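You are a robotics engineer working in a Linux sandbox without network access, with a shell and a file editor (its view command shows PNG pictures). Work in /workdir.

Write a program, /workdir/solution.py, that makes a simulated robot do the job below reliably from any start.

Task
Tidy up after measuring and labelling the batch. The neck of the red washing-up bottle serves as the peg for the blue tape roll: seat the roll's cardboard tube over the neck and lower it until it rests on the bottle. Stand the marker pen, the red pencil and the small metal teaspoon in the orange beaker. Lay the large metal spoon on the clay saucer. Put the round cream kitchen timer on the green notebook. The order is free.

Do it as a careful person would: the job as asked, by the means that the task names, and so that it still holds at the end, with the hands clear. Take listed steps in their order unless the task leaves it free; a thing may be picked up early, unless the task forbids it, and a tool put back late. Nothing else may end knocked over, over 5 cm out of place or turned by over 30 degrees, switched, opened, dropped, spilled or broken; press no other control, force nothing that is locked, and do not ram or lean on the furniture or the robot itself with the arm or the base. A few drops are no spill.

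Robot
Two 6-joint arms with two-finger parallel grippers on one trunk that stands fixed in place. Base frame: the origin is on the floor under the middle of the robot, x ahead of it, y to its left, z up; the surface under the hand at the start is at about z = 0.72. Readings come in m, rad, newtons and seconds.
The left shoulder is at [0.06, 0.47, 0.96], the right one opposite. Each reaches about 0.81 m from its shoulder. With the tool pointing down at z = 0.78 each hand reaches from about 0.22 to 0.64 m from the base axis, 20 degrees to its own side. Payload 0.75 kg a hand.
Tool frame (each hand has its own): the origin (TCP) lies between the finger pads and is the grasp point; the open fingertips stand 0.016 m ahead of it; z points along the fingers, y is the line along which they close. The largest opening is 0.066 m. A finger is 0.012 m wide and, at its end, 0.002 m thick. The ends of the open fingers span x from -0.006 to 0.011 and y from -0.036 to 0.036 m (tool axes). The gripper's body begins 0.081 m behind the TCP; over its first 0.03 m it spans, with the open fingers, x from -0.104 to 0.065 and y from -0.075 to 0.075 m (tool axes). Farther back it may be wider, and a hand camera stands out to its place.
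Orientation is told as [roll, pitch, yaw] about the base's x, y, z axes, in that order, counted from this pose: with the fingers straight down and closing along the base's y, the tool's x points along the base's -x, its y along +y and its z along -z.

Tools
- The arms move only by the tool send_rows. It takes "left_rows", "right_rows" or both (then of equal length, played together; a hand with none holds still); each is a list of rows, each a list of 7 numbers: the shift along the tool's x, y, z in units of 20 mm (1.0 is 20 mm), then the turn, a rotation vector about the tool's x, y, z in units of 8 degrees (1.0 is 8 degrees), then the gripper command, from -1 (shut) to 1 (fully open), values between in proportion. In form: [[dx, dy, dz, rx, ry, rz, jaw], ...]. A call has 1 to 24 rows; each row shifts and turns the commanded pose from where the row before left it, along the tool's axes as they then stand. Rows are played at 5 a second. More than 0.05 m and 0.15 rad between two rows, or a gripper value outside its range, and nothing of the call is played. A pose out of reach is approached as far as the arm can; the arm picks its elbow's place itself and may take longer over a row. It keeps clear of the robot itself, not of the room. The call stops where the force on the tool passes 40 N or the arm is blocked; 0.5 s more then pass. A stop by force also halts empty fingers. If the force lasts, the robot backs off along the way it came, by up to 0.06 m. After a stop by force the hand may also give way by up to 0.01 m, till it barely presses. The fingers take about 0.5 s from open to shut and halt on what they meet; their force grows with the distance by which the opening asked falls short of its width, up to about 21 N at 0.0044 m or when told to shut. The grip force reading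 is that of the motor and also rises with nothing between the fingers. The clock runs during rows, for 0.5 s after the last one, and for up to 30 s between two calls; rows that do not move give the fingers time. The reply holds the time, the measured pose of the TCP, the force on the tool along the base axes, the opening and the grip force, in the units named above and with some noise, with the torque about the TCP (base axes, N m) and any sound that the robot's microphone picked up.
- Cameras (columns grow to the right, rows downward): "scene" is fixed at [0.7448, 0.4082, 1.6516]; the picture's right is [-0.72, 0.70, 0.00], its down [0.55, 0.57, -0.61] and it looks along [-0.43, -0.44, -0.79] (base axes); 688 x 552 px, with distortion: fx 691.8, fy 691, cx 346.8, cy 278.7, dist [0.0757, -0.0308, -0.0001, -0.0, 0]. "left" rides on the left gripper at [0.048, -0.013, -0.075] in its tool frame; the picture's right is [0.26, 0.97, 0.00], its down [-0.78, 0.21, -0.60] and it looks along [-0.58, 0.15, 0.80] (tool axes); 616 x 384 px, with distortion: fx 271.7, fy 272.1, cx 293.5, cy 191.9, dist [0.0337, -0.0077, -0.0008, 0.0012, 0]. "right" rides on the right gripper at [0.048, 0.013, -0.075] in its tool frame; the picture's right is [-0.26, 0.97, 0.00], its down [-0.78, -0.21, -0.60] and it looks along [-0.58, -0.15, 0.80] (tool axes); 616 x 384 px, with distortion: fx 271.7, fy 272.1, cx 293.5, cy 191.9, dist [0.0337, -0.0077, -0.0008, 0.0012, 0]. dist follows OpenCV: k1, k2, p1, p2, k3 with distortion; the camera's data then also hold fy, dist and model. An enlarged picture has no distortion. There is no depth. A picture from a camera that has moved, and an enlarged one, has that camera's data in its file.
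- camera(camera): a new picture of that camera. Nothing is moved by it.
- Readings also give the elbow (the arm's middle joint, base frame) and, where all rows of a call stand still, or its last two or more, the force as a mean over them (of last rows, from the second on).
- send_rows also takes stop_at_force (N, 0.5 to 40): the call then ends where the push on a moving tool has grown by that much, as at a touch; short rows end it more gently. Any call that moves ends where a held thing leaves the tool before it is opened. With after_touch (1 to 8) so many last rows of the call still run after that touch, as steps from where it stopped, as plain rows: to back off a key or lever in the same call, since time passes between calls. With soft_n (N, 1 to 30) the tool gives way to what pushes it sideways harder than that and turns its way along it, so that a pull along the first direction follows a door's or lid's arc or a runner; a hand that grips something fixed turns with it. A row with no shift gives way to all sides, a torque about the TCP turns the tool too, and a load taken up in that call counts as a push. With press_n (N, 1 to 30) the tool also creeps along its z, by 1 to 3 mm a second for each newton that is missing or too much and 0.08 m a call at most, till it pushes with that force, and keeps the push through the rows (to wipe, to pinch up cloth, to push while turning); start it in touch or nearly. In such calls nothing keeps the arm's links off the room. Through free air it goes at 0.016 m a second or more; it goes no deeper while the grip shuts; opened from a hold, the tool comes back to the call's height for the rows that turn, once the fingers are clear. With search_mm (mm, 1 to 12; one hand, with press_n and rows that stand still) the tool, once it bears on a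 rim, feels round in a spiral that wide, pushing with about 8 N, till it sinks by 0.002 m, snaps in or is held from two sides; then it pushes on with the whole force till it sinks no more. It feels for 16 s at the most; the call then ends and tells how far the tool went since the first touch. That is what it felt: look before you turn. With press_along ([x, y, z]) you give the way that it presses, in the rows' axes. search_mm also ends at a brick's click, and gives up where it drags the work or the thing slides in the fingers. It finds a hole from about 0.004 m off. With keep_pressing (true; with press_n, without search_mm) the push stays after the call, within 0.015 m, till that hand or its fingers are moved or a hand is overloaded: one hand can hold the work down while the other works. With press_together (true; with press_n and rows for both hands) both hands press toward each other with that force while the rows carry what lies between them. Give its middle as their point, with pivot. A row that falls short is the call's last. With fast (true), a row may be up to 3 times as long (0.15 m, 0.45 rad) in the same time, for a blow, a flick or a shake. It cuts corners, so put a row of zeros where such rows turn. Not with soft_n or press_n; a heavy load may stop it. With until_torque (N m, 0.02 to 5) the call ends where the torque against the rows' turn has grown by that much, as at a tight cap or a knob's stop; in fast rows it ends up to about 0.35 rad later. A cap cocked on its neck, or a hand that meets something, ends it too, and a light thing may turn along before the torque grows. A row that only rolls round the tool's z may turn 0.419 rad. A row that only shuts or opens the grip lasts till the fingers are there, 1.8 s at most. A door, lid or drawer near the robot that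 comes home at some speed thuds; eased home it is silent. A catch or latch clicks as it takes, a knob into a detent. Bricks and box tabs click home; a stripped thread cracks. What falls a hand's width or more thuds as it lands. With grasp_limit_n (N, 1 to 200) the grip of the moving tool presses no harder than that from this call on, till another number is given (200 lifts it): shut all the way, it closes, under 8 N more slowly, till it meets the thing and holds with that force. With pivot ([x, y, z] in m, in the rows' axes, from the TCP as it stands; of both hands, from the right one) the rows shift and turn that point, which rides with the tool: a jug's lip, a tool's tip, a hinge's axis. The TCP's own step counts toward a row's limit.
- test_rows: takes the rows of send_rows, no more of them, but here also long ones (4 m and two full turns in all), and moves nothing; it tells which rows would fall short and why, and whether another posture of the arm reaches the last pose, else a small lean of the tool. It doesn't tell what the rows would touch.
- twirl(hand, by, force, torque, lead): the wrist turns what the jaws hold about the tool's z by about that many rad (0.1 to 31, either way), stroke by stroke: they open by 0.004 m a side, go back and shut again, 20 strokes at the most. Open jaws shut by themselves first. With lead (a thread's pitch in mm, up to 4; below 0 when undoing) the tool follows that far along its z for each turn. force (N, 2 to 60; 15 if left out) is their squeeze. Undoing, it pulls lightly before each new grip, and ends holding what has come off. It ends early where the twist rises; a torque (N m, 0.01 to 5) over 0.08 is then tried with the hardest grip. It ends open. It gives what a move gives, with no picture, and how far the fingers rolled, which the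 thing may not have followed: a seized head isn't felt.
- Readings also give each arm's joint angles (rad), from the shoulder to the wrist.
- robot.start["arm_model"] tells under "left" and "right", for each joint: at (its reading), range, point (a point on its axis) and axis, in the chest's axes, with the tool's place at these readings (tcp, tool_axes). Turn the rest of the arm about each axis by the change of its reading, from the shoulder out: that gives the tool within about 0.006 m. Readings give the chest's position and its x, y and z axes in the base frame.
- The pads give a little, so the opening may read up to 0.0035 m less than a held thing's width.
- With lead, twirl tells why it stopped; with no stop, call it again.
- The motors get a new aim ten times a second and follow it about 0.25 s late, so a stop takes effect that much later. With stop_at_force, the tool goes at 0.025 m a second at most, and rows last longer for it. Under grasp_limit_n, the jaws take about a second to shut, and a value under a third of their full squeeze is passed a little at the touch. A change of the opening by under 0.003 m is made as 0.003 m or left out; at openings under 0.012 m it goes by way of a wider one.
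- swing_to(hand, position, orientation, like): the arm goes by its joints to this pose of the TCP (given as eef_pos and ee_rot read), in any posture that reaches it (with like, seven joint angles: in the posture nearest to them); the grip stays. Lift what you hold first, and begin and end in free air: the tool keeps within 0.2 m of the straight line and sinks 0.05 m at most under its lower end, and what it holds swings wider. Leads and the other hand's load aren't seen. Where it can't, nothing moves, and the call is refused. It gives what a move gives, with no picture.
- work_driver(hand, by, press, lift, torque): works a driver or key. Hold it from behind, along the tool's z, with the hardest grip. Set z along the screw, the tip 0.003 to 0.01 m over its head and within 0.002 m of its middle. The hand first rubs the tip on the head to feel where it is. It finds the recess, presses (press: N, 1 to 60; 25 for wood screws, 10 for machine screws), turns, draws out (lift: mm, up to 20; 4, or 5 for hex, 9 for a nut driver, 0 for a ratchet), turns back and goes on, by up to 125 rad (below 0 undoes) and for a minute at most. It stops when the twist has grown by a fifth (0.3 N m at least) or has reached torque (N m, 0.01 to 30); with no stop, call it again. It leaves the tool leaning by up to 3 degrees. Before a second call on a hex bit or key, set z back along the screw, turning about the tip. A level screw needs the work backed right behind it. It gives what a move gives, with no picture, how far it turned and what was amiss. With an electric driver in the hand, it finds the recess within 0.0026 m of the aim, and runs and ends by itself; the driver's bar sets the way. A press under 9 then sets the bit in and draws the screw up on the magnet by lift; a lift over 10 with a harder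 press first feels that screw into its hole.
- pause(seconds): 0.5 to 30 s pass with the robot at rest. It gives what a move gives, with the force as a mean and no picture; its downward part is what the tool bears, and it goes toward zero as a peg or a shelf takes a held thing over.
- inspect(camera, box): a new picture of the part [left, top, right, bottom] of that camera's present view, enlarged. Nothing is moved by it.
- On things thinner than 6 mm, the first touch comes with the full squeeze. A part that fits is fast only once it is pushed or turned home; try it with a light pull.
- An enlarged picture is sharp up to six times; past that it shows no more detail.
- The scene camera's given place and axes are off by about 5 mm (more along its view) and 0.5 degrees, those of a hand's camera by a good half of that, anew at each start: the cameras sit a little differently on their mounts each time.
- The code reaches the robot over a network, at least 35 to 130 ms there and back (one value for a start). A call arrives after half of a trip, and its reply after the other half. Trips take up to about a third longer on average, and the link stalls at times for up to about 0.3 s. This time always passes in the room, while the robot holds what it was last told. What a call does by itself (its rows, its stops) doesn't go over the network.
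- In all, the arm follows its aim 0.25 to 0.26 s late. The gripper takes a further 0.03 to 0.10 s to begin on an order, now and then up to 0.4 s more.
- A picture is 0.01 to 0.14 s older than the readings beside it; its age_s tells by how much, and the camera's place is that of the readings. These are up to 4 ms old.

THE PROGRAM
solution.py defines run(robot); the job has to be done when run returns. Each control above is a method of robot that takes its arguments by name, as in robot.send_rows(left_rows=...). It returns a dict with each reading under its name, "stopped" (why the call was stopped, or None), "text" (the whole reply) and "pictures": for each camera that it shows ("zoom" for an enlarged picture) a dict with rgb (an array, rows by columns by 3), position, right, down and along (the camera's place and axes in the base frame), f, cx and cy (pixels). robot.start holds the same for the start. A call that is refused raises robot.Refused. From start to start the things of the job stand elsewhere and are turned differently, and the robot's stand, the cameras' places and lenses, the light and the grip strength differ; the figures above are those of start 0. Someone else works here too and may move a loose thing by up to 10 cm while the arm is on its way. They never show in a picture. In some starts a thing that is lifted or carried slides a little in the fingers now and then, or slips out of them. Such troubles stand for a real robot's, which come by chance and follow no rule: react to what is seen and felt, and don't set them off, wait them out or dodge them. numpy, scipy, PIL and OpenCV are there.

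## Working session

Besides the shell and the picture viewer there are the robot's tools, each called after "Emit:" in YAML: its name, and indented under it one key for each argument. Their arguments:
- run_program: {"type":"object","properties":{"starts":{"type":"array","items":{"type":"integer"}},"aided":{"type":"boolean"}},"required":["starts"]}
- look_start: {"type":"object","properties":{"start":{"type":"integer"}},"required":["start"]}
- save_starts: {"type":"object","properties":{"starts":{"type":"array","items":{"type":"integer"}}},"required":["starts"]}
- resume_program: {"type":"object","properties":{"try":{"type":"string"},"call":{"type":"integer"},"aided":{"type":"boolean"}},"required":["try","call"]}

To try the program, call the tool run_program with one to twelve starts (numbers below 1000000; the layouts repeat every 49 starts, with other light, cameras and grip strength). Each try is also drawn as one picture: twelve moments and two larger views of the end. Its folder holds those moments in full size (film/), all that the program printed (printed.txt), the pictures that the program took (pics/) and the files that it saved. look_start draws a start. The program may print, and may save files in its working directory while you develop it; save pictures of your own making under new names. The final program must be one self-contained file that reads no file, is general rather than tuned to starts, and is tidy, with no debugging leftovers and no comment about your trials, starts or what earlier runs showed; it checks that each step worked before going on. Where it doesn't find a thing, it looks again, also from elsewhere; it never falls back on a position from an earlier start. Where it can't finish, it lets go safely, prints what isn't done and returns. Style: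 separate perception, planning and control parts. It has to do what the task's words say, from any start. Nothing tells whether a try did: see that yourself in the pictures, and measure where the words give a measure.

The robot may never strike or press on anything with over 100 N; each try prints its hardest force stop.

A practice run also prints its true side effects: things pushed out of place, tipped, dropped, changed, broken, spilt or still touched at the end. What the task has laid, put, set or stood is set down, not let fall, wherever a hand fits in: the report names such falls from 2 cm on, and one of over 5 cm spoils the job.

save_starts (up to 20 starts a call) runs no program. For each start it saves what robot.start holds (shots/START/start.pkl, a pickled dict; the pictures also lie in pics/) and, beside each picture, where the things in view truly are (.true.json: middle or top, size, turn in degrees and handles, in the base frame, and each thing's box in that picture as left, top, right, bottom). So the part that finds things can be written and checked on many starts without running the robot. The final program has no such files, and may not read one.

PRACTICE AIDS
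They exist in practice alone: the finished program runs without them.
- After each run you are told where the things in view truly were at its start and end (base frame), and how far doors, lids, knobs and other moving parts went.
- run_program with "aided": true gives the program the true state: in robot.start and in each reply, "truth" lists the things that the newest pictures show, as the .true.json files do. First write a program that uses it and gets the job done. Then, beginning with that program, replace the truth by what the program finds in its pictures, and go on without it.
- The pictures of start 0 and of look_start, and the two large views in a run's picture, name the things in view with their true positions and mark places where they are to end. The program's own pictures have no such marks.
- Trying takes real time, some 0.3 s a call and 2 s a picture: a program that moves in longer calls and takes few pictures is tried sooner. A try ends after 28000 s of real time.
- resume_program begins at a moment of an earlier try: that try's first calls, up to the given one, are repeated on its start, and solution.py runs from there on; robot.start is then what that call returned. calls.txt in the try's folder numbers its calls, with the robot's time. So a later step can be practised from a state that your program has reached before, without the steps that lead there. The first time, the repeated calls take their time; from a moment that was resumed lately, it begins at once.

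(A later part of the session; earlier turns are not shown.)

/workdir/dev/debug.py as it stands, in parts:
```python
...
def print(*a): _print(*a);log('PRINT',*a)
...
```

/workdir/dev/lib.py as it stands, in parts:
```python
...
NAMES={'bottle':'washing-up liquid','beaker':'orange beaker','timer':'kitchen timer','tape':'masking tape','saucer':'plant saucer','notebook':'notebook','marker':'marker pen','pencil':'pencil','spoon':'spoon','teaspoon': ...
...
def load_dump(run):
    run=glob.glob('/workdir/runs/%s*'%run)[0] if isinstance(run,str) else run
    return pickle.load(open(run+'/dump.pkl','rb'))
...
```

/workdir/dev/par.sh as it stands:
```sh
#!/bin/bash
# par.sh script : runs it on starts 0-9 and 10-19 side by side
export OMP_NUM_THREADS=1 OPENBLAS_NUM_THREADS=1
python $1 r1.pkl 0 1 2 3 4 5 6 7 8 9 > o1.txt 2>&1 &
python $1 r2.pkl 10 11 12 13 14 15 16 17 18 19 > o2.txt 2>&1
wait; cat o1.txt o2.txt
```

```bash
cd /workdir && cat src/p6_ctrl.py src/p7_job.py
```

```text
# ======================================================================================
# Control
# ======================================================================================

class Arm:
    """Moves one arm by its joints, making up for the play that friction leaves in them."""

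    SIGNS = {"left": np.array([-1, 1, 1, -1, 1, -1]), "right": np.ones(6)}
    SLACK = np.array([0.001, 0.001, 0.0012, 0.003, 0.003, 0.005])

    def __init__(self, rig, side):
        self.rig, self.side = rig, side
        self.shoulder = np.array([0.06, 0.47 if side == "left" else -0.47, 0.96])
        self.nominal = self.model = Kinematics(self.shoulder)
        self.aim, self.jaw = self.q, 1.0
        self.lag, self.adrift = self.usual_lag(self.q), False

    def reading(self, name):
        return self.rig.reply[f"{self.side}_{name}"]

    @property
    def read_pose(self):
        return pose(Rotation.from_euler("xyz", self.reading("ee_rot")).as_matrix() @ DOWN, self.reading("eef_pos"))

    @property
    def q(self):
        """Joint readings, sharpened by the finer reading of the tool's pose."""
        q = np.delete(self.reading("joint angles"), 2) * self.SIGNS[self.side]
        weight = np.r_[[1.0] * 3, [4.0] * 3]
        J = self.nominal.jacobian(q) * weight[:, None]
        miss = twist_between(self.nominal.forward(q), self.read_pose) * weight
        return q + np.linalg.solve(J.T @ J + 0.1 * np.eye(6), J.T @ miss)

    @property
    def pose(self):
        return self.model.forward(self.q)

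    @property
    def opening(self):
        return self.reading("gripper_width")

    def rows(self, aims):
        T = self.nominal.forward(np.vstack([self.aim, aims]))
        step = inverse(T[:-1]) @ T[1:]
        return np.c_[step[:, :3, 3] / 0.02, to_rotvec(step[:, :3, :3]) / np.radians(8), np.full(len(step), self.jaw)]

    def play(self, aims, **options):
        """Send joint aims, one for each row."""
        for first in range(0, len(aims), 24):
            part = aims[first:first + 24]
            self.rig.call("send_rows", **{f"{self.side}_rows": self.rows(part).tolist()}, **options)
            self.aim = part[-1]
            if self.rig.reply["stopped"]:
                self.aim, self.lag, self.adrift = self.q, self.usual_lag(self.q), True
                raise Stopped(f"the {self.side} arm was stopped: {self.rig.reply['stopped']}")

    @staticmethod
    def usual_lag(q):
        """Reading minus aim, for joints that last moved backward and forward. Friction grows with the load."""
        reach = abs(0.62 * np.sin(q[1] + 0.2) + 0.38 * np.sin(q[1] + q[2]))
        return np.array([[0.002, 0.010 + 0.026 * reach ** 2, 0.006, 0.004, 0.005, 0.004],
                         [-0.002, -0.009, -0.008, -0.004, -0.003, -0.004]])

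    def in_rows(self, start, end):
        """Aims from one to another in even steps, each short enough for a row."""
        for parts in range(1, 100):
            aims = np.linspace(start, end, parts + 1)
            T = self.nominal.forward(aims)
            twists = twist_between(T[:-1], T[1:])
            if max(norm(twists[:, :3]).max() / 0.145, norm(twists[:, 3:]).max() / 0.048, np.abs(aims[1] - start).max() / 0.2) < 1:
                return list(aims[1:])

    def follow(self, path, speed=0.2):
        """Go through postures at a speed (m/s), starting and ending softly."""
        corners = np.vstack([self.q, path])
        along = np.r_[0, np.cumsum(effort(np.diff(corners, axis=0)) + 1e-9)]
        count = int(1.25 * along[-1] / (0.2 * speed)) + 1
        pace = np.minimum(np.minimum(np.arange(count) + 0.5, count - 0.5 - np.arange(count)), 2.5)
        marks = np.cumsum(pace) / pace.sum() * along[-1]
        aims, reached, way = [self.aim], corners[0].copy(), np.zeros(6)
        for mark in marks:
            q = np.array([np.interp(mark, along, joint) for joint in corners.T])
            moves = np.abs(q - reached) > self.SLACK
            way[moves], reached[moves] = np.sign(q - reached)[moves], q[moves]
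            gone = np.clip(mark / 0.1 - 0.5, 0, 1)
            lag = (1 - gone) * self.lag + gone * self.usual_lag(q)
            aims += self.in_rows(aims[-1], np.where(way == 0, aims[-1], reached - np.where(way > 0, lag[1], lag[0])))
        self.play(np.array(aims[1:]))
        surprise = np.where(way == 0, 0, self.q - self.aim - np.where(way > 0, lag[1], lag[0]))
        self.lag = lag + surprise

    def settle(self, T, within=0.0012, tries=6):
        """Correct the last millimetres toward a pose; its position counts more than its turn."""
        weight = np.r_[[0.06] * 3, [1.0] * 3]
        for _ in range(tries):
            miss = twist_between(self.pose, T) * weight
            if norm(miss[3:]) < within and norm(miss[:3]) < 1.5 * within:
                return
            J = self.model.jacobian(self.q) * weight[:, None]
            self.follow([self.q + np.linalg.solve(J.T @ J + 0.04 ** 2 * np.eye(6), J.T @ miss)], 0.05)

    def retake_aim(self):
        """After a stop the robot's aim is not known exactly; a swing to where the arm is sets it anew."""
        T = self.nominal.forward(self.aim)
        turned = Rotation.from_matrix(T[:3, :3] @ DOWN).as_euler("xyz")
        joints = np.insert(self.aim * self.SIGNS[self.side], 2, 0)
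        self.rig.call("swing_to", hand=self.side, position=T[:3, 3].tolist(), orientation=turned.tolist(), like=joints.tolist())
        self.adrift = False

    def set_jaws(self, opening, **options):
        self.jaw = 2 * np.clip(opening / FULL_OPENING, 0, 1) - 1
        self.play(np.array([self.aim] * 2), **options)

    def balls(self):
        """Balls that cover the whole arm as it stands."""
        hand = carried(self.pose, np.vstack(hand_balls(self.side, self.opening)))
        return np.vstack([hand, link_balls(self.model, self.q)])


class Rig:
    """The robot: its arms, its cameras and what is known of their errors."""

    def __init__(self, robot):
        self.robot, self.reply = robot, robot.start
        self.arms = {side: Arm(self, side) for side in SIDES}
        pictures = robot.start["pictures"]
        mounts = {side: inverse(arm.read_pose) @ told_pose(pictures[side]) for side, arm in self.arms.items()}
        shoulders = {side: arm.shoulder for side, arm in self.arms.items()}
        self.calibration = Calibration(told_pose(pictures["scene"]), shoulders, mounts)
        self.overview = View(pictures["scene"], self.calibration.scene)
        self.lenses = {side: View(pictures[side], mounts[side]) for side in SIDES}
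        for side, lens in self.lenses.items():
            lens.hide(np.vstack(hand_balls(side, FULL_OPENING)))
        self.grain, self.cameras = None, []

    def ask(self, name, **arguments):
        try:
            return getattr(self.robot, name)(**arguments)
        except self.robot.Refused as refusal:
            raise Trouble(f"the robot refused {name}: {refusal}") from refusal

    def call(self, name, **arguments):
        self.reply = self.ask(name, **arguments)

    def view(self, picture, side, q=None):
        """A view without the arms. Its camera's pose keeps up with the calibration."""
        view = View(picture, self.calibration.camera(side, q))
        self.cameras.append((view.T, side, q))
        for arm in self.arms.values():
            view.hide(arm.balls())
        return view

    def scene_view(self, points, enlarged=None):
        """An enlarged scene picture round these points, put together from parts where one is too coarse."""
        pixels, size = self.overview.project(points), self.overview.size
        pixels = np.clip(pixels[pixels[:, 0] > -999], 0, size)
        low, high = pixels.min(0), pixels.max(0)
        part = (size * np.clip(((high - low) / size).max(), 1 / 6, 1 / (enlarged or 1))).astype(int)
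        starts = [np.linspace(a, b - s, int(np.ceil((b - a - s) / (s - 8))) + 1) if b - a > s + 1 else [(a + b - s) / 2]
                  for a, b, s in zip(low, high, part)]
        corners = [np.clip(corner, 0, size - part).astype(int) for corner in product(*starts)]
        counts = [((pixels >= c) & (pixels <= c + part)).all(1).sum() for c in corners]
        pictures = [self.ask("inspect", camera="scene", box=np.r_[c, c + part].tolist())["pictures"]["zoom"]
                    for c, count in zip(corners, counts) if count >= 0.1 * max(counts)]
        return self.view(stitched(pictures), "scene")

    def hand_view(self, arm):
        """A picture from a hand. Where it shows enough of the table, it also improves the calibration."""
        view = self.view(self.ask("camera", camera=arm.side)["pictures"][arm.side], arm.side, arm.q)
        scene, doubt = self.calibration.scene, self.calibration.doubt(arm.side, arm.q)
        rays = self.grain.register(view, scene, doubt, 55) or self.grain.register(view, scene, 0.01 + 1.5 * doubt, 90)
        if rays:
            self.calibration.add(arm.side, arm.q, *rays)
            for each in self.arms.values():
                each.model = self.calibration.model(each.side)
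            for T, side, q in self.cameras:
                T[:] = self.calibration.camera(side, q)
        return view


# ======================================================================================
# The job
# ======================================================================================

PARK = np.array([0, -0.9, 2.2, 0, 1.6, 0])


class Worker:
    """Looks, plans and moves, one chore and one arm at a time, and checks each step."""

    ATTEMPTS = 3

    def __init__(self, robot):
        self.rig, self.world, self.chores = Rig(robot), World(), all_chores()
        self.arms = list(self.rig.arms.values())
        self.held, self.hold, self.taken_from = None, None, None
        self.tours = 0

    # ---------------------------------------------------------------- moving

    def space(self, arm, extra=()):
        load = carried(self.hold, self.world.shapes[self.held].balls) if self.held else NO_BALLS
        return Space(arm.side, arm.model, self.world.obstacles(arm.side, [self.held]) + list(extra), arm.opening, load)

    def go(self, arm, q, extra=()):
        arm.follow(self.space(arm, extra).route(arm.q, q), 0.2 if self.held else 0.3)

    def slide(self, arm, poses, speed):
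        """Take the tool straight from pose to pose."""
        path = [arm.q]
        for T in poses:
            path += list(line(arm.model, path[-1], T))
        arm.follow(path[1:], speed)

    def rise(self, arm, height):
        self.slide(arm, [shift(UP * height) @ arm.pose], 0.08)

    def park(self, arm):
        if effort(arm.q - PARK) > 0.05:
            other = next(each for each in self.arms if each is not arm)
            self.go(arm, PARK, as_prisms(other.balls()[::2]))
        if arm.adrift:
            arm.retake_aim()
        if arm.jaw < 1 and not self.held:
            arm.set_jaws(FULL_OPENING)

    # ---------------------------------------------------------------- looking

    def table_view(self):
        area = raster((0.17, -0.62), (0.78, 0.45), 0.02).reshape(-1, 3)
        return self.rig.scene_view(np.vstack([area, area[area[:, 0] > 0.45] + UP * 0.22]), 3)

    def tour(self, arm, targets, count, calibrating=False):
        """Hand pictures that show the targets from close by or, while calibrating, teach most about the arm."""
        self.tours += 1
        postures, sharpness = lookouts(self.space(arm), self.rig.lenses[arm.side], targets, self.tours)
        views, wanted = [], np.ones(len(targets))
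        for k in range(count):
            if not sharpness.any():
                break
            worth = -0.25 * effort(postures - arm.q)
            if calibrating:
                worth += np.log(np.minimum((sharpness > 0).sum(1), 200) + 1) * (1.2 if k < 3 else 0.7)
                worth += np.log(self.rig.calibration.doubt(arm.side, postures))
            else:
                worth += np.log(sharpness @ wanted + 1e-6)
                wanted *= 1 - sharpness[worth.argmax()]
            q = postures[worth.argmax()]
            apart = effort(postures - q) > (0.12 if calibrating else 0.25)
            postures, sharpness = postures[apart], sharpness[apart]
            try:
                self.go(arm, q)
                views.append(self.rig.hand_view(arm))
            except Trouble as trouble:
                print(trouble)
        self.park(arm)
        return views

    def explore(self):
        """Find everything, and learn where the hands truly are."""
        rig, world = self.rig, self.world
        for arm in self.arms:
            self.park(arm)
        before = self.table_view()
        world.survey([before], world.things)
        rig.grain = GrainMap(before)
        for name in world.poses:
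            rig.grain.leave_out(corners_of(world.solids(name)))
        grain = rig.grain.points[::25, ::25][rig.grain.seen[::25, ::25]]
        views = [view for arm in self.arms for view in self.tour(arm, grain, 8, calibrating=True)]
        self.world = world = World()
        world.survey([before] + views, world.shapes)
        world.survey([self.table_view()], world.things)
        self.seek(world.shapes)
        world.unexplored.clear()

    def seek(self, names):
        """Look from several sides at those of these things that are little known, and sweep the table for missing ones."""
        world = self.world
        for name in names:
            if world.knows(name) and name not in BYSTANDERS and len(world.witnesses[name]) < 3:
                arm = self.rig.arms["left" if world.poses[name][1, 3] > 0 else "right"]
                views = self.tour(arm, corners_of(world.solids(name))[::6], 3)
                world.refine(name, [self.table_view()] + views)
        missing = [name for name in names if not world.knows(name)]
        if missing:
            table = raster((0.2, -0.6), (0.7, 0.42), 0.03).reshape(-1, 3)
            views = [view for arm in self.arms for view in self.tour(arm, table, 6)]
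            world.survey([self.table_view()] + views, missing)

    def look(self, arm, name, with_hold=False):
        """Look closely at a thing and, if asked, at how the hand holds its load. Tells how far the thing has moved."""
        world, before = self.world, self.world.poses[name]
        points = np.vstack([before[:3, 3] + circle(12) * 0.15, corners_of(world.solids(name)), arm.pose[:3, 3]])
        for _ in range(2):
            views = [self.rig.hand_view(arm), self.rig.scene_view(points)][::-1]
            if with_hold:
                sighting = search_in_hand(world.shapes[self.held], views, arm.pose, self.hold)
                if sighting.fit > world.POSSIBLE:
                    self.hold = inverse(arm.pose) @ sighting.T
            if self.held:
                world.poses[self.held] = arm.pose @ self.hold
            if name == self.held:
                return 0.0
            world.track(name, views, follow=self.held is not None)
            if world.knows(name):
                return displacement(world.shapes[name], before, world.poses[name])
        raise Trouble(f"the {name} is not where it was")

    # ---------------------------------------------------------------- taking and setting down

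    def replan(self, chore, arm, plan, goal):
        """The plan as it fits the newest look, or a new one if it has become much worse."""
        planner = Planner(self.world, chore, arm, goal)
        kept = planner.plan(plan.genes, self.hold)
        if kept.cost < min(plan.cost + 2, HOPELESS):
            return replace(kept, cost=plan.cost)
        plan = cheapest([planner], self.hold)
        if plan is None:
            raise Trouble(f"the {arm.side} arm has no way to move the {chore.thing}")
        return plan

    def take(self, chore, arm, plan, goal):
        world = self.world
        for _ in range(3):
            self.go(arm, plan.taking[0])
            self.look(arm, chore.thing)
            plan = self.replan(chore, arm, plan, goal)
            if effort(plan.taking[0] - arm.q) < 0.04:
                break
        else:
            raise Trouble(f"there is no steady way to take the {chore.thing}")
        arm.set_jaws(chore.opening)
        self.close_in(chore, arm, plan, 0.028)
        self.look(arm, chore.thing)
        self.close_in(chore, arm, plan, 0.008)
        self.close_in(chore, arm, plan, -chore.dive)
        arm.set_jaws(0)
        if not chore.widths[0] < arm.opening < chore.widths[1]:
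            arm.set_jaws(chore.opening)
            raise Trouble(f"the grasp has missed the {chore.thing}")
        self.taken_from = world.poses[chore.thing]
        hold = inverse(arm.pose) @ self.taken_from
        self.held, self.hold = chore.thing, pose(plan.hold[:3, :3], np.where(EY, plan.hold[:3, 3], hold[:3, 3]))
        self.rise(arm, 0.05)
        self.check_grip(arm)
        return plan

    def close_in(self, chore, arm, plan, short):
        """Bring the tool to its grasp, but for a distance short of it."""
        grasp = self.world.poses[chore.thing] @ inverse(plan.hold)
        T = shift(unit(chore.approach(grasp)) * short) @ grasp
        self.slide(arm, [T], 0.06)
        if short >= 0:
            arm.settle(T)

    def check_grip(self, arm):
        """The jaws tell whether the load is still there, and whether a flat handle has rolled over in them."""
        if arm.opening < EMPTY:
            raise Trouble(f"the {self.held} has slipped out of the grip")
        if arm.opening < 0.0035:
            self.hold = rolled_flat(self.world.shapes[self.held], self.hold)

    def set_down(self, chore, arm, plan, goal):
        world, watched = self.world, chore.host if goal is None else chore.thing
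        for _ in range(6):
            plan = self.replan(chore, arm, plan, goal)
            self.go(arm, plan.setting[0])
            self.check_grip(arm)
            world.poses[self.held] = arm.pose @ self.hold
            moved = self.look(arm, watched, with_hold=True) > 0.006
            plan = self.replan(chore, arm, plan, goal)
            if moved or effort(plan.setting[0] - arm.q) > 0.04:
                continue
            way = arm.model.forward(plan.setting[:-3])
            self.slide(arm, way[:1], 0.06)
            arm.settle(way[0], 0.002)
            self.slide(arm, way[1:], 0.08)
            arm.settle(way[-1], 0.002, 3)
            self.check_grip(arm)
            if self.look(arm, watched) < 0.008:
                break
            self.slide(arm, way[::-1], 0.08)
        else:
            raise Trouble(f"the {watched} does not stay in place")
        final, *retreat = arm.model.forward(Planner(world, chore, arm, goal).plan(plan.genes, self.hold).setting[-3:])
        self.slide(arm, [final], 0.04)
        arm.settle(final, 0.0015, 2)
        self.check_grip(arm)
        if goal is None:
            world.suppose_on(chore.thing, chore.host, chore.rests(inverse(world.poses[chore.host]) @ arm.pose @ self.hold))
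        else:
            world.suppose(chore.thing, goal)
        self.held = self.hold = None
        arm.set_jaws(chore.loosened)
        self.slide(arm, retreat, 0.06)

    def back_off(self, arm):
        """Straight up, till the load is above whatever it is in or on."""
        height = 0.04
        if self.held:
            space, balls = self.space(arm), carried(arm.pose @ self.hold, self.world.shapes[self.held].balls)
            heights = np.arange(0.02, 0.16, 0.01)
            beside = np.vstack([np.zeros(3), circle(8) * 0.02])
            gaps = space.gap(carried(shift(beside + heights[:, None, None] * UP), balls)).min(1)
            height = heights[np.argmax(gaps > 0.005)]
        self.slide(arm, [shift(UP * height) @ arm.pose], 0.06)

    def recover(self, chore, arm):
        """What is still in the grip goes to its host by another way, or else back onto the table."""
        goals = [None, None, self.taken_from, *free_places(self.world, chore.thing, 6)]
        while self.held and arm.opening > EMPTY and goals:
            goal = goals.pop(0)
            try:
                self.back_off(arm)
                plan = cheapest([Planner(self.world, chore, arm, goal)], self.hold)
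                if plan and (goal is not None or self.world.knows(chore.host)):
                    return self.set_down(chore, arm, plan, goal)
            except Trouble as trouble:
                print(trouble)
        if self.held:
            self.world.suppose(self.held, self.taken_from)
            self.held = self.hold = None
        if arm.opening < chore.loosened:
            arm.set_jaws(chore.loosened)
        self.back_off(arm)

    # ---------------------------------------------------------------- the whole

    def carry_out(self, chore):
        self.seek([chore.host, chore.thing])
        for name in (chore.host, chore.thing):
            if not self.world.knows(name):
                raise Trouble(f"the {name} is not to be seen")
        plan, goal = next_move(self.world, chore, self.arms)
        arm = self.rig.arms[plan.side]
        try:
            self.set_down(chore, arm, self.take(chore, arm, plan, goal), goal)
        except Trouble as trouble:
            print(trouble)
            self.recover(chore, arm)

    def work(self):
        self.explore()
        for chore in [chore for chore in self.chores for _ in range(self.ATTEMPTS)] * 2:
            if not self.world.done(chore):
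                try:
                    self.carry_out(chore)
                except Trouble as trouble:
                    print(trouble)
                for arm in self.arms:
                    self.park(arm)
                self.world.survey([self.table_view()], self.world.things)


def run(robot):
    worker = Worker(robot)
    worker.work()
    for chore in worker.chores:
        if not worker.world.done(chore):
            print(f"not done: the {chore.thing} is not on the {chore.host}")
```

```bash
cd /workdir && cat dev/debug.py dev/lib.py dev/show.py dev/ed.py build.sh par.sh; ls; ls dev | head -80; ls -d */ ; df -h . | tail -1
```

```text
# ---------------- development hooks (not part of the final program)
import pickle,time,traceback
LOG=open('log.txt','w');DUMP=[];T0=time.time();_print=print
def log(*a): _print('%4.0f'%(time.time()-T0),*a,file=LOG,flush=True)
def print(*a): _print(*a);log('PRINT',*a)
NAMES={'bottle':'washing-up liquid','beaker':'orange beaker','timer':'kitchen timer','tape':'masking tape','saucer':'plant saucer','notebook':'notebook','marker':'marker pen','pencil':'pencil','spoon':'spoon','teaspoon':'teaspoon'}
def mm(v,f='%.0f'): return ','.join(f%(x*1000) for x in np.ravel(v))
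class Spy:
    def __init__(s,r): s.r=r;s.start=r.start;s.Refused=r.Refused;s.n=0;s.truth={t['name']:t for t in r.start.get('truth',[])}
    def __getattr__(s,name):
        def f(**k):
            out=getattr(s.r,name)(**k);s.n+=1
            for t in out.get('truth',[]) or []: s.truth[t['name']]=t
            if 'icrophone' in out.get('text',''): log('   SOUND call',s.n,[l[:120] for l in out['text'].split('\n') if 'icrophone' in l])
            return out
        return f
def true_of(name):
    t=WORKER[0].rig.robot.truth.get(NAMES.get(name))
    return 'true %s yaw %s tilt %s'%(mm(np.subtract(t['centre'],UP*TABLE)),t.get('yaw'),t.get('tilt')) if t else ''
def pack(v):
    g=min(1,255/np.percentile(v.rgb[::4,::4],99.9))
    return dict(rgb=cv2.imencode('.jpg',np.clip(np.where(v.rgb>0,np.maximum(v.rgb*g,3),0),0,255).astype(np.uint8),[cv2.IMWRITE_JPEG_QUALITY,97,cv2.IMWRITE_JPEG_SAMPLING_FACTOR,cv2.IMWRITE_JPEG_SAMPLING_FACTOR_444])[1],T=v.T.copy(),focal=v.focal,centre=v.centre,lens=v.lens,source=('hand' if v.lens.any() else 'scene',None),mask=cv2.imencode('.png',(v.range>0).astype(np.uint8))[1])
LASTV=[None];NOTE=[];DEPTH=[0]
def dump(w,views,kind):
    if LASTV[0] is not views[0]:
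        W=WORKER[0];LASTV[0]=views[0]
        DUMP.append(dict(kind=kind,call=W.rig.robot.n,views=[pack(v) for v in views],poses=dict(w.poses),hosts=dict(w.hosts),doubted=set(w.doubted),held=W.held,hold=W.hold,truth=dict(W.rig.robot.truth),tools={a.side:a.pose for a in W.arms}))
    return len(DUMP)-1
def noting(f,tag):
    def new(*a,**k):
        s=f(*a,**k);NOTE.append('%s %.2f/%.1f'%(tag,s.fit,s.shown));return s
    return new
search=noting(search,'s');_nearby=World.nearby
def nearby(w,name,views):
    h=judge(w.shapes[name],views,w.poses[name]);s=_nearby(w,name,views);NOTE[:]=['here %.2f/%.1f other %.2f by %.0f'%(h.fit,h.shown,s.fit,1000*displacement(w.shapes[name],s.T,w.poses[name]))];return s
World.nearby=nearby
def watch(kind):
    old=getattr(World,kind)
    def new(w,name,views,*a,**k):
        n=dump(w,views,kind);before=w.poses.get(name);host=w.hosts.get(name);wit=len(w.witnesses.get(name,[]))
        if not DEPTH[0]: NOTE.clear()
        DEPTH[0]+=1
        try: old(w,name,views,*a,**k)
        finally: DEPTH[0]-=1
        DUMP[n]['after']=dict(w.poses)
        if DEPTH[0]: return
        T=w.poses.get(name);d=0 if before is None else displacement(w.shapes[name],before,T)
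        if kind=='confirm' and (wit or host=='beaker') and w.hosts.get(name)==host and w.knows(name) and d==0: return
        if kind=='confirm' and host!='beaker': s=judge(w.shapes[name],w.unobscured(name,views),T);NOTE.append('%.2f'%s.fit)
        if kind=='track' and not NOTE and d<0.002: return
        if kind=='find' and before is None and T is not None and (n==0 or len(w.witnesses[name])>2 and float(NOTE[-1][2:6])>0.62): return
        log('  #%d'%n,kind,name,*NOTE,*(['at',mm(T[:3,3]-UP*TABLE),'yaw %.0f'%np.degrees(bearing(T[:3,0])),'moved %.1f'%(d*1000)] if T is not None else []),'' if w.knows(name) else 'DOUBT',true_of(name) if d>0.004 or not w.knows(name) else '')
    setattr(World,kind,new)
for kind in ('track','find','confirm','refine'): watch(kind)
_sih=search_in_hand
def search_in_hand(shape,views,tool,hold):
    n=dump(WORKER[0].world,views,'hand');s=_sih(shape,views,tool,hold);tw=twist_between(hold,inverse(tool)@s.T);DUMP[n]['in_hand']=s.T
    log('  #%d'%n,'in hand %.2f/%.1f'%(s.fit,s.shown),'shift',mm(tw[3:]),'swing %.0f'%np.degrees(tw[1]));return s
_cheapest=cheapest
def cheapest(planners,*a,**k):
    p=_cheapest(planners,*a,**k)
    log('PLAN',planners[0].chore.thing,'' if planners[0].goal is None else 'relay',*((p.side,'%.1f'%p.cost,np.round(p.genes[:3],2)) if p else ['none']));return p
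def moved(kind):
    old=getattr(Worker,kind)
    def new(w,chore,arm,*a):
        r=old(w,chore,arm,*a)
        log('  ',kind,'call',w.rig.robot.n,'w',mm(arm.opening,'%.1f') if kind=='take' else '',true_of(chore.thing),'' if kind=='take' else 'thought '+mm(apply(w.world.poses[chore.thing],UP[None]*w.world.shapes[chore.thing].height/2)-UP*TABLE));return r
    setattr(Worker,kind,new)
for kind in ('take','set_down'): moved(kind)
_jaws=Arm.set_jaws
def set_jaws(a,o,**k):
    _jaws(a,o,**k)
    if o==0: log('   shut call',a.rig.robot.n,'w',mm(a.opening,'%.1f'),'tcp',mm(a.pose[:3,3]-UP*TABLE))
Arm.set_jaws=set_jaws
WORKER=[None];_init=Worker.__init__
def __init__(s,robot): WORKER[0]=s;_init(s,robot)
Worker.__init__=__init__
_run=run
def run(robot):
    try: _run(Spy(robot))
    except Exception: log(traceback.format_exc());raise
    finally:
        import resource
        pickle.dump(DUMP,open('dump.pkl','wb'));log('end, calls',WORKER[0].rig.robot.n,'MB',resource.getrusage(resource.RUSAGE_SELF).ru_maxrss//1024)
import glob
def load(pattern='p[0-9]*.py'):
    g={'__name__':'lib'}
    import sys,types
    m=types.ModuleType('sol');sys.modules['sol']=m
    for f in sorted(glob.glob('/workdir/src/'+pattern)):
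        exec(compile(open(f).read(),f,'exec'),m.__dict__)
    return m
S=load()
globals().update({k:v for k,v in S.__dict__.items() if not k.startswith('__')})
np.set_printoptions(precision=3,suppress=True,linewidth=220)
import pickle
class FakeRobot:
    def __init__(s,start): s.start=start
def load_log(run):
    d=pickle.load(open(f'/workdir/dev/data/{run}.pkl' if isinstance(run,int) else '/workdir/runs/%s/log.pkl'%run,'rb'))
    for e in d['trace']:
        if 'picture' in e and e['picture']['rgb'].ndim==1: e['picture']['rgb']=cv2.imdecode(e['picture']['rgb'],1)
    return d
from mont import mont
def calibrated(run,count=99):
    d=load_log(run);rig=Rig(FakeRobot(d['start']));cal=rig.calibration;cal.errors=d['errors']
    for a in rig.arms.values(): a.model=cal.model(a.side)
    views=[]
    for e in d['trace']:
        c=e.get('camera')
        if c is None or c=='full' or len(views)>=count: continue
        rig.reply=e['reply']
        v=View(e['picture'],cal.scene if c=='scene' else cal.camera(c,rig.arms[c].q));v.cam=c;v.about=e.get('about');v.reply=e['reply']
        [v.hide(a.balls()) for a in rig.arms.values()];views.append(v)
    return d,rig,views
def tpose(t,z=TABLE): return pose(turn(2,np.radians(t['yaw'])),[*t['centre'][:2],z])
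def plane_img(v,T,ur,vr,res,ax=(0,1),off=0.0,step=0.01):
    U,V=np.meshgrid(np.arange(ur[0],ur[1],res),np.arange(vr[1],vr[0],-res));P=np.zeros(U.shape+(3,))+off
    P[...,ax[0]]=U;P[...,ax[1]]=V
    im,seen=v.sample(v.rgb,apply(T,P.reshape(-1,3)).reshape(P.shape));im=im[...,::-1].copy()
    if step:
        from geo import grid
        grid(im,ur,vr,res,step)
    return im,seen.mean()
RUNS={0:'006_start0',1:'007_start1',2:'007_start2',3:'007_start3',4:'007_start4',5:'008_start5',**{k:'009_start%d'%k for k in range(6,10)},**{k:'010_start%d'%k for k in range(10,20)}}
def truths(d):
    """truth by name at start, and latest at each entry"""
    return {t['name']:t for t in d['start']['truth']}
NAMES={'bottle':'washing-up liquid','beaker':'orange beaker','timer':'kitchen timer','tape':'masking tape','saucer':'plant saucer','notebook':'notebook','marker':'marker pen','pencil':'pencil','spoon':'spoon','teaspoon':'teaspoon'}
def draw(v,shape,T,im=None,gap=0.0012):
    """edge elements coloured by their contrast"""
    if im is None: im=np.ascontiguousarray(np.clip(v.rgb[...,::-1],0,255).astype(np.uint8))
    at,tg,col,c2,fr,bk,sp,sl=np.moveaxis(shape.outline,1,0);sight=apply(inverse(T),v.eye[None])-at;n=unit(np.cross(tg,sight));r=(sl[:,0]+abs((n*sp).sum(1)))[:,None]
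    c,s=contrasts(v,shape.outline,T[None],gap)
    for p,ci,si in zip(v.project(apply(T,at+n*r)),c[0],s[0]):
        if si: cv2.circle(im,tuple((p*16).astype(int).tolist()),20,(0,255,0) if ci>0.5 else (0,255,255) if ci>0.1 else (255,0,255),-1,cv2.LINE_AA,4)
    return im
def crop(v,im,T,half=0.11,z=0.02,out=300):
    c=T[:3,3]+UP*z;p=v.project(c[None])[0];h=half*v.focal[0]/norm(c-v.eye);s=out/2/h
    return cv2.warpAffine(im,np.array([[s,0,out/2-p[0]*s],[0,s,out/2-p[1]*s]]),(out,out),flags=cv2.INTER_CUBIC if s>1 else cv2.INTER_AREA)
def true_pose(k,d,name): return pickle.load(open('/workdir/dev/gauge.pkl','rb'))[k]@tpose(truths(d)[NAMES[name]])
def load_dump(run):
    run=glob.glob('/workdir/runs/%s*'%run)[0] if isinstance(run,str) else run
    return pickle.load(open(run+'/dump.pkl','rb'))
def unpack(p):
    rgb=cv2.imdecode(p['rgb'],1);v=View(dict(rgb=rgb,f=p['focal'][0],fy=p['focal'][1],cx=p['centre'][0],cy=p['centre'][1],dist=p['lens']),p['T']);v.source=p['source']
    v.range=cv2.imdecode(p['mask'],0).astype(np.float32)*9;return v
def world_of(e,after=False):
    w=World();w.poses=dict(e['after' if after else 'poses']);w.hosts=dict(e['hosts']);w.doubted=set(e['doubted']);w.unexplored=set();return w
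def plain(v): return np.ascontiguousarray(np.clip(v.rgb[...,::-1],0,255).astype(np.uint8))
"""show.py run:dumps:thing[:half[:p]] ...  -> m.png (p = plain, without outlines)"""
from lib import *
import sys
SH=all_shapes();ims=[];lab=[];C={}
for a in sys.argv[1:]:
    run,ns,name,*r=a.split(':')
    if run not in C: C[run]=load_dump(run)
    for n in map(int,ns.split(',')):
        e=C[run][n];P=dict(e.get('after',e['poses']))
        if 'in_hand' in e: P[e['held']]=e['in_hand']
        T=P.get(name,e['poses'].get(name))
        for p in e['views'][:2]:
            v=unpack(p);im=plain(v)
            if len(r)<2:
                for m in {name,e['held']}|{g for g,h in e['hosts'].items() if h==name}:
                    if m in P: draw(v,SH[m],P[m],im)
            hand=v.source[0]!='scene'
            ims.append(cv2.resize(im[:,116:500],(350,350)) if hand else crop(v,im,T,float(r[0]) if r else 0.11,SH[name].height*0.6,350));lab.append('%s#%d'%(run[4:],n))
mont(ims,'m.png',min(4,len(ims)),1,lab)
def sub(f,a,b):
    f='/workdir/src/'+f if '/' not in f else f
    s=open(f).read();assert s.count(a)>=1,(f,a);open(f,'w').write(s.replace(a,b))
def between(f,a,b,new):
    """replace from the start of a up to (not including) b; b=None means the end"""
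    f='/workdir/src/'+f if '/' not in f else f
    s=open(f).read();i=s.index(a);j=len(s) if b is None else s.index(b,i+1);open(f,'w').write(s[:i]+new+s[j:])
#!/bin/bash
cd /workdir; cat src/p[0-9]*.py "$@" > solution.py; python -m py_compile solution.py && wc -l solution.py
__pycache__
build.sh
dev
pics
runs
shots
solution.py
src
start0
__pycache__
b.png
chk.py
collect.py
data
debug.py
diffs.pkl
e1.py
e2.py
e3.py
ed.py
fitk.py
found.pkl
g.png
gauge.pkl
geo.py
h.png
kin.py
lib.py
m.png
m0.png
m1.png
m12.png
m6.png
mkdata.py
mont.py
mos.png
o1.txt
o2.txt
par.sh
r1.pkl
r2.pkl
reg.py
show.py
t1.py
t10.py
t11.py
t12.py
t13.py
t14.py
t15.py
t16.py
t17.py
t18.py
t19.py
t2.py
t20.py
t21.py
t22.py
t23.py
t24.py
t25.py
t26.py
t27.py
t28.py
t29.py
t3.py
t30.py
t31.py
t32.py
t4.py
t5.py
t6.py
t7.py
t8.py
t9.py
timer.pkl
z10.png
z3.png
__pycache__/
dev/
pics/
runs/
shots/
src/
start0/
/dev/vda        252G  3.0G   79G   4% /cat: par.sh: No such file or directory
```

```bash
cd /workdir && ls runs | tail -12; cat dev/par.sh; cat dev/mont.py; cat runs/014_start17*/log.txt
```

```text
010_start16
010_start17
010_start18
010_start19
011_start1
012_start1
013_start2
013_start3
013_start5
014_start12
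014_start17
014_start2
#!/bin/bash
# par.sh script : runs it on starts 0-9 and 10-19 side by side
export OMP_NUM_THREADS=1 OPENBLAS_NUM_THREADS=1
python $1 r1.pkl 0 1 2 3 4 5 6 7 8 9 > o1.txt 2>&1 &
python $1 r2.pkl 10 11 12 13 14 15 16 17 18 19 > o2.txt 2>&1
wait; cat o1.txt o2.txt
import sys,cv2,numpy as np
def mont(files,out,cols,scale=1.0,labels=None):
    ims=[cv2.imread(f) if isinstance(f,str) else f for f in files]
    ims=[cv2.resize(i,None,fx=scale,fy=scale,interpolation=cv2.INTER_AREA if scale<1 else cv2.INTER_CUBIC) for i in ims]
    h=max(i.shape[0] for i in ims);w=max(i.shape[1] for i in ims)
    rows=(len(ims)+cols-1)//cols
    M=np.zeros((rows*h,cols*w,3),np.uint8)
    for k,i in enumerate(ims):
        r,c=divmod(k,cols);M[r*h:r*h+i.shape[0],c*w:c*w+i.shape[1]]=i
        if labels: cv2.putText(M,str(labels[k]),(c*w+5,r*h+20),0,0.6,(0,255,255),2)
    cv2.imwrite(out,M)
if __name__=='__main__':
    mont(sys.argv[4:],sys.argv[1],int(sys.argv[2]),float(sys.argv[3]),[f.split('/')[-1][:-4] for f in sys.argv[4:]])
 135 PLAN timer  right 0.3 [0.3  0.64 0.91]
 153   #3 track timer here 0.55/1.2 other 0.56 by 1 at 445,-94,0 yaw 0 moved 0.5  
 158    shut call 75 w 60.8 tcp 447,-98,27
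 160    take call 76 w 60.8 true 441,-95,60 yaw 115.0 tilt 1 
 165   #4 in hand 0.58/0.8 shift 3,-1,6 swing 2
 176    set_down call 87 w  true 358,-318,30 yaw 161.0 tilt 0 thought 358,-318,43
 187   #6 confirm timer 0.91 at 360,-320,13 yaw 142 moved 3.2  
 188 PLAN tape  left 1.8 [0.65 0.13 0.35]
 197   #7 track tape here -0.00/0.9 other 0.53 by 62 at 363,185,0 yaw 0 moved 0.0 DOUBT true 351,111,12 yaw 174.0 tilt 0
 199   #8 track tape here -0.00/0.9 other 0.89 by 76 at 363,185,0 yaw 0 moved 0.0 DOUBT true 351,111,12 yaw 174.0 tilt 0
 199 PRINT the tape is not where it was
 211   #9 track tape here -0.00/0.7 other 0.90 by 76 at 355,109,0 yaw 0 moved 75.7  true 351,111,12 yaw 174.0 tilt 0
 243   #10 refine tape s 0.86/2.1 at 355,109,0 yaw 0 moved 0.4  
 245 PLAN tape  left 1.8 [0.55 0.12 0.13]
 263    shut call 140 w 19.5 tcp 368,63,22
 265    take call 141 w 19.5 true 351,113,58 yaw 173.0 tilt 1 
 275   #13 in hand 0.92/0.5 shift 0,1,1 swing -0
 288    set_down call 151 w  true 526,184,140 yaw 145.0 tilt 3 thought 531,181,140
 299   #15 confirm tape 0.86 at 531,180,128 yaw 143 moved 0.7  
 300 PLAN spoon  left 0.2 [0.61 0.49 0.  ]
 315    shut call 172 w 10.4 tcp 269,188,17
 317    take call 173 w 10.4 true 261,135,56 yaw -91.0 tilt 1 
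 332   #18 in hand 0.84/1.6 shift -2,1,6 swing 2
 345    set_down call 185 w  true 490,336,26 yaw 5.0 tilt 8 thought 497,334,23
 353   #20 confirm spoon 0.68 at 497,331,15 yaw 2 moved 3.9  
 358 PLAN teaspoon  none
 362 PLAN teaspoon relay none
 365 PLAN teaspoon relay none
 366 PLAN teaspoon relay right 0.3 [0.33 0.54 0.77]
 368 PLAN teaspoon  right 0.8 [0.73 0.54 0.  ]
 385   #21 track teaspoon here 0.91/2.0 other 0.90 by 0 at 286,-100,0 yaw 1 moved 0.6  
 396    shut call 211 w 8.1 tcp 246,-100,16
 398 PRINT the right arm was stopped: stopped in row 6 (right hand): the held thing left the tool; the commanded pose is now the measured one
 428   #24 refine teaspoon s 0.79/3.4 at 286,-102,0 yaw -1 moved 1.6  
 434 PLAN teaspoon  none
 438 PLAN teaspoon relay none
 441 PLAN teaspoon relay none
 442 PLAN teaspoon relay right 0.3 [0.34 0.53 0.78]
 444 PLAN teaspoon  right 0.7 [0.73 0.51 0.03]
 461   #25 track teaspoon here 0.88/2.0 other 0.90 by 3 at 284,-101,0 yaw 1 moved 3.1  
 471    shut call 256 w 0.0 tcp 243,-101,30
 472 PRINT the grasp has missed the teaspoon
 488 PLAN teaspoon  none
 492 PLAN teaspoon relay none
 495 PLAN teaspoon relay none
 496 PLAN teaspoon relay right 0.4 [0.33 0.55 0.81]
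 498 PLAN teaspoon  right 0.7 [0.72 0.49 0.01]
 525    shut call 285 w 8.1 tcp 245,-102,16
 527    take call 286 w 8.1 true 284,-95,65 yaw 2.0 tilt 4 
 533   #31 in hand 0.93/1.2 shift -3,-0,4 swing 3
 538   #32 in hand 0.90/1.2 shift 1,-1,-1 swing 0
 551    set_down call 303 w  true 423,-34,7 yaw 19.0 tilt 5 thought 427,-38,6
 563   #33 track teaspoon here 0.81/1.0 other 0.89 by 2 at 427,-38,0 yaw 19 moved 0.0  
 566 PLAN marker  left 0.4 [0.69 0.43 0.46]
 593    shut call 331 w 19.0 tcp 437,76,19
 595 PRINT the left arm was stopped: stopped in row 6 (left hand): the held thing left the tool; the commanded pose is now the measured one
 613   #36 track marker here 0.48/0.6 other 0.97 by 4 at 497,64,0 yaw 167 moved 0.0  
 643   #37 refine marker s 0.83/1.8 at 495,67,0 yaw 167 moved 3.8  
 645 PLAN marker  left 0.4 [0.66 0.48 0.28]
 669    shut call 374 w 19.0 tcp 432,81,18
 672 PRINT the left arm was stopped: stopped in row 6 (left hand): the held thing left the tool; the commanded pose is now the measured one
 691   #40 track marker here 0.14/0.6 other 0.96 by 8 at 494,75,0 yaw 168 moved 8.1  true 490,79,8 yaw 169.0 tilt 54
 721   #41 refine marker s 0.81/1.8 at 494,75,0 yaw 168 moved 0.6  
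 724 PLAN marker  left 0.5 [0.67 0.47 0.19]
 748    shut call 417 w 16.6 tcp 431,88,18
 750    take call 418 w 16.6 true 486,84,48 yaw 169.0 tilt 55 
 765   #44 in hand 0.79/0.8 shift -0,-0,0 swing 1
 778    set_down call 431 w  true 644,56,67 yaw -12.0 tilt 62 thought 651,46,66
 793 PLAN pencil  left 1.0 [0.52 0.42 0.25]
 819    shut call 459 w 6.0 tcp 364,9,16
 822 PRINT the left arm was stopped: stopped in row 5 (left hand): the held thing left the tool; the commanded pose is now the measured one
 837   #49 track pencil here 0.64/0.8 other 0.89 by 5 at 306,-7,0 yaw 16 moved 4.7  true 301,-6,4 yaw 17.0 tilt 36
 868   #50 refine pencil s 0.77/2.2 at 305,-7,0 yaw 16 moved 0.6  
 870 PLAN pencil  left 1.4 [0.63 0.18 0.27]
 894    shut call 509 w 6.0 tcp 368,11,16
 896    take call 510 w 6.0 true 300,-5,48 yaw 17.0 tilt 39 
 905   #53 in hand 0.47/0.9 shift 3,-0,-4 swing -2
 909   #54 in hand 0.58/0.9 shift 0,-1,0 swing 0
 921    set_down call 524 w  true 665,64,85 yaw -26.0 tilt 77 thought 667,62,84
 969   #57 refine teaspoon s 0.84/2.3 at 427,-36,0 yaw 18 moved 1.6  
 972 PLAN teaspoon  right 1.6 [0.67 0.47 0.07]
1001    shut call 570 w 8.3 tcp 361,-57,15
1003 PRINT the right arm was stopped: stopped in row 6 (right hand): the held thing left the tool; the commanded pose is now the measured one
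1020   #61 track teaspoon here 0.46/1.0 other 0.90 by 9 at 422,-43,0 yaw 15 moved 8.6  true 418,-41,7 yaw 19.0 tilt 18
1048   #62 refine teaspoon s 0.75/3.5 at 422,-44,0 yaw 16 moved 1.7  
1052 PLAN teaspoon  right 1.6 [0.67 0.42 0.06]
1079    shut call 620 w 8.1 tcp 357,-59,16
1081    take call 621 w 8.1 true 416,-41,51 yaw 17.0 tilt 4 
1090   #65 in hand 0.77/0.9 shift -4,0,6 swing -17
1095   #66 in hand 0.70/0.9 shift -7,-1,9 swing -2
1099   #67 in hand 0.68/0.9 shift -2,-1,4 swing -0
1114    set_down call 641 w  true 599,73,7 yaw -93.0 tilt 5 thought 615,29,71
1125   #69 track beaker here 0.46/0.5 other 0.62 by 5 at 645,53,0 yaw 0 moved 5.2  true 642,55,58 yaw -113.0 tilt 0
1127   #69 confirm teaspoon s 0.63/0.8 at 483,435,0 yaw -10 moved 433.9  true 599,73,7 yaw -93.0 tilt 5
1160   #70 refine beaker s 0.62/2.0 at 645,50,0 yaw 0 moved 2.6  
1184   #71 refine teaspoon s 0.39/2.3 at 483,435,0 yaw -10 moved 0.0 DOUBT true 599,73,7 yaw -93.0 tilt 5
1287 PLAN teaspoon  left 4.0 [0.83 0.6  0.01]
1317    shut call 738 w 0.0 tcp 420,445,18
1318 PRINT the grasp has missed the teaspoon
1331 PRINT not done: the teaspoon is not on the beaker
1331 end, calls 749 MB 1039
```

```bash
cd /workdir/dev && cat > t33.py <<'E'
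from lib import *
for run in ['013_start2','013_start3','013_start5','014_start2','014_start17','014_start12']:
    D=load_dump(run)
    for n,e in enumerate(D):
        if 'in_hand' in e:
            t=e['truth'].get(NAMES[e['held']])
            print(run,n,e['held'],{k:v for k,v in t.items() if k not in('name','box','handles')} if n%1==0 else '')
E
python t33.py | cut -c1-220 | head -70
```

```text
014_start2 4 timer {'centre': [0.282, -0.274, 0.799], 'size': [0.062, 0.062, 0.034], 'yaw': -24.0, 'tilt': 0, 'foot_top_z': [0.782, 0.817]}
014_start2 9 tape {'centre': [0.572, 0.04, 0.978], 'size': [0.112, 0.112, 0.025], 'yaw': -173.0, 'tilt': 6, 'foot_top_z': [0.957, 0.999]}
014_start2 10 tape {'centre': [0.571, 0.046, 0.984], 'size': [0.112, 0.112, 0.025], 'yaw': -173.0, 'tilt': 3, 'foot_top_z': [0.968, 1.001]}
014_start2 15 spoon {'centre': [0.463, 0.302, 0.806], 'size': [0.189, 0.039, 0.018], 'yaw': -178.0, 'tilt': 9, 'foot_top_z': [0.782, 0.83]}
014_start2 27 marker {'centre': [0.515, -0.076, 0.913], 'size': [0.135, 0.02, 0.018], 'yaw': 175.0, 'tilt': 78, 'foot_top_z': [0.844, 0.981]}
014_start2 37 pencil {'centre': [0.512, -0.081, 0.931], 'size': [0.172, 0.008, 0.008], 'yaw': -9.0, 'tilt': 79, 'foot_top_z': [0.846, 1.016]}
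014_start17 4 timer {'centre': [0.355, -0.315, 0.797], 'size': [0.062, 0.062, 0.034], 'yaw': 160.0, 'tilt': 1, 'foot_top_z': [0.779, 0.815]}
014_start17 13 tape {'centre': [0.525, 0.183, 0.974], 'size': [0.112, 0.112, 0.025], 'yaw': 146.0, 'tilt': 1, 'foot_top_z': [0.961, 0.988]}
014_start17 18 spoon {'centre': [0.49, 0.337, 0.8], 'size': [0.189, 0.039, 0.018], 'yaw': 5.0, 'tilt': 13, 'foot_top_z': [0.77, 0.831]}
014_start17 31 teaspoon {'centre': [0.427, -0.028, 0.828], 'size': [0.14, 0.029, 0.014], 'yaw': 20.0, 'tilt': 5, 'foot_top_z': [0.818, 0.839]}
014_start17 32 teaspoon {'centre': [0.421, -0.038, 0.784], 'size': [0.14, 0.029, 0.014], 'yaw': 19.0, 'tilt': 3, 'foot_top_z': [0.774, 0.793]}
014_start17 44 marker {'centre': [0.643, 0.054, 0.913], 'size': [0.135, 0.02, 0.018], 'yaw': -16.0, 'tilt': 85, 'foot_top_z': [0.844, 0.981]}
014_start17 53 pencil {'centre': [0.641, 0.051, 0.929], 'size': [0.172, 0.008, 0.008], 'yaw': -32.0, 'tilt': 87, 'foot_top_z': [0.843, 1.015]}
014_start17 54 pencil {'centre': [0.647, 0.048, 0.943], 'size': [0.172, 0.008, 0.008], 'yaw': -27.0, 'tilt': 85, 'foot_top_z': [0.857, 1.029]}
014_start17 65 teaspoon {'centre': [0.611, 0.044, 0.908], 'size': [0.14, 0.029, 0.014], 'yaw': 9.0, 'tilt': 99, 'foot_top_z': [0.837, 0.979]}
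014_start17 66 teaspoon {'centre': [0.609, 0.037, 0.911], 'size': [0.14, 0.029, 0.014], 'yaw': -85.0, 'tilt': 83, 'foot_top_z': [0.84, 0.983]}
014_start17 67 teaspoon {'centre': [0.601, 0.033, 0.926], 'size': [0.14, 0.029, 0.014], 'yaw': -88.0, 'tilt': 82, 'foot_top_z': [0.855, 0.997]}
014_start12 4 timer {'centre': [0.296, -0.28, 0.799], 'size': [0.062, 0.062, 0.034], 'yaw': 49.0, 'tilt': 0, 'foot_top_z': [0.782, 0.816]}
014_start12 5 timer {'centre': [0.301, -0.28, 0.804], 'size': [0.062, 0.062, 0.034], 'yaw': 49.0, 'tilt': 7, 'foot_top_z': [0.782, 0.827]}
014_start12 6 timer {'centre': [0.321, -0.287, 0.792], 'size': [0.062, 0.062, 0.034], 'yaw': 54.0, 'tilt': 39, 'foot_top_z': [0.752, 0.831]}
014_start12 7 timer {'centre': [0.313, -0.286, 0.798], 'size': [0.062, 0.062, 0.034], 'yaw': 50.0, 'tilt': 19, 'foot_top_z': [0.769, 0.828]}
014_start12 8 timer {'centre': [0.305, -0.282, 0.804], 'size': [0.062, 0.062, 0.034], 'yaw': 49.0, 'tilt': 2, 'foot_top_z': [0.785, 0.823]}
014_start12 9 timer {'centre': [0.309, -0.285, 0.805], 'size': [0.062, 0.062, 0.034], 'yaw': 49.0, 'tilt': 6, 'foot_top_z': [0.783, 0.826]}
014_start12 10 timer {'centre': [0.324, -0.289, 0.807], 'size': [0.062, 0.062, 0.034], 'yaw': 51.0, 'tilt': 3, 'foot_top_z': [0.788, 0.826]}
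014_start12 15 tape {'centre': [0.559, 0.196, 0.982], 'size': [0.112, 0.112, 0.025], 'yaw': 85.0, 'tilt': 1, 'foot_top_z': [0.968, 0.996]}
014_start12 28 spoon {'centre': [0.473, 0.313, 0.798], 'size': [0.189, 0.039, 0.018], 'yaw': 110.0, 'tilt': 19, 'foot_top_z': [0.771, 0.824]}
014_start12 29 spoon {'centre': [0.477, 0.31, 0.81], 'size': [0.189, 0.039, 0.018], 'yaw': 104.0, 'tilt': 37, 'foot_top_z': [0.747, 0.874]}
014_start12 30 spoon {'centre': [0.497, 0.317, 0.82], 'size': [0.189, 0.039, 0.018], 'yaw': 127.0, 'tilt': 37, 'foot_top_z': [0.757, 0.883]}
014_start12 31 spoon {'centre': [0.473, 0.34, 0.799], 'size': [0.189, 0.039, 0.018], 'yaw': 127.0, 'tilt': 34, 'foot_top_z': [0.738, 0.86]}
014_start12 32 spoon {'centre': [0.464, 0.384, 0.81], 'size': [0.189, 0.039, 0.018], 'yaw': -80.0, 'tilt': 52, 'foot_top_z': [0.728, 0.892]}
014_start12 33 spoon {'centre': [0.464, 0.385, 0.81], 'size': [0.189, 0.039, 0.018], 'yaw': -81.0, 'tilt': 89, 'foot_top_z': [0.788, 0.833]}
014_start12 34 spoon {'centre': [0.447, 0.342, 0.812], 'size': [0.189, 0.039, 0.018], 'yaw': 31.0, 'tilt': 119, 'foot_top_z': [0.753, 0.872]}
014_start12 39 teaspoon {'centre': [0.603, 0.053, 0.921], 'size': [0.14, 0.029, 0.014], 'yaw': 49.0, 'tilt': 103, 'foot_top_z': [0.851, 0.991]}
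014_start12 44 marker {'centre': [0.601, 0.047, 0.92], 'size': [0.135, 0.02, 0.018], 'yaw': 42.0, 'tilt': 110, 'foot_top_z': [0.853, 0.987]}
014_start12 53 pencil {'centre': [0.594, 0.06, 0.927], 'size': [0.172, 0.008, 0.008], 'yaw': -149.0, 'tilt': 105, 'foot_top_z': [0.843, 1.011]}
```

```bash
cd /workdir/dev && sed -n '/PLAN spoon/,/PLAN teaspoon/p' ../runs/014_start12*/log.txt | cut -c1-170; python show.py 014_start17:60,63,64:teaspoon:0.09:p 014_start17:65,66,67:teaspoon:0.12:p
```

```text
 294 PLAN spoon  left 1.1 [0.75 0.63 0.05]
 310    shut call 180 w 9.9 tcp 247,160,17
 311 PRINT the left arm was stopped: stopped in row 4 (left hand): the held thing left the tool; the commanded pose is now the measured one
 325   #20 track spoon here 0.63/0.9 other 0.91 by 7 at 228,221,0 yaw 97 moved 7.4  true 232,222,9 yaw 96.0 tilt 0
 354   #21 refine spoon s 0.74/3.7 at 228,222,0 yaw 96 moved 2.2  
 355 PLAN spoon  left 1.7 [0.59 0.75 0.77]
 371    shut call 229 w 0.0 tcp 231,227,18
 372 PRINT the grasp has missed the spoon
 388   #24 track spoon here 0.18/0.9 other 0.86 by 67 at 225,222,0 yaw 55 moved 67.2  true 225,225,8 yaw 57.0 tilt 17
 411   #25 refine spoon s 0.78/3.1 at 223,223,0 yaw 57 moved 3.5  
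 412 PLAN spoon  left 1.3 [0.2  0.61 0.82]
 428    shut call 275 w 5.3 tcp 232,234,16
 430    take call 276 w 5.3 true 222,228,54 yaw 56.0 tilt 18 
 437   #28 in hand 0.91/1.0 shift 2,1,16 swing 40
 438   #28 track saucer here 0.79/1.0 other 0.80 by 1 at 461,348,0 yaw 0 moved 1.1  
 444   #29 in hand 0.69/0.9 shift 0,1,2 swing 1
 445 PLAN spoon  left 0.0 [0.79 0.83 0.  ]
 450   #30 in hand 0.54/1.2 shift 30,-2,-28 swing 21
 455   #31 in hand 0.60/1.0 shift -6,0,-1 swing 47
 456 PLAN spoon  left 0.4 [0.21 0.85 0.27]
 470   #32 in hand 0.59/1.4 shift -6,3,15 swing -53
 477   #33 in hand 0.67/0.8 shift 9,-2,-17 swing 27
 477 PLAN spoon  left 1.8 [0.99 0.62 0.67]
 477 PRINT the saucer does not stay in place
 479 PLAN spoon  left 1.8 [0.99 0.62 0.67]
 489   #34 in hand 0.53/0.4 shift 0,1,1 swing -0
 489   #34 track saucer here 0.86/0.8 other 0.86 by 1 at 462,347,0 yaw 0 moved 0.3  
 496   #35 track saucer here 0.84/0.9 other 0.85 by 1 at 462,348,0 yaw 0 moved 0.2  
 504    set_down call 308 w  true 454,332,29 yaw 35.0 tilt 176 thought 431,322,23
 517   #36 confirm spoon 0.65 at 442,335,15 yaw 42 moved 18.7  true 454,332,29 yaw 35.0 tilt 176
 519 PLAN teaspoon  right 0.7 [0.72 0.52 0.02]
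```

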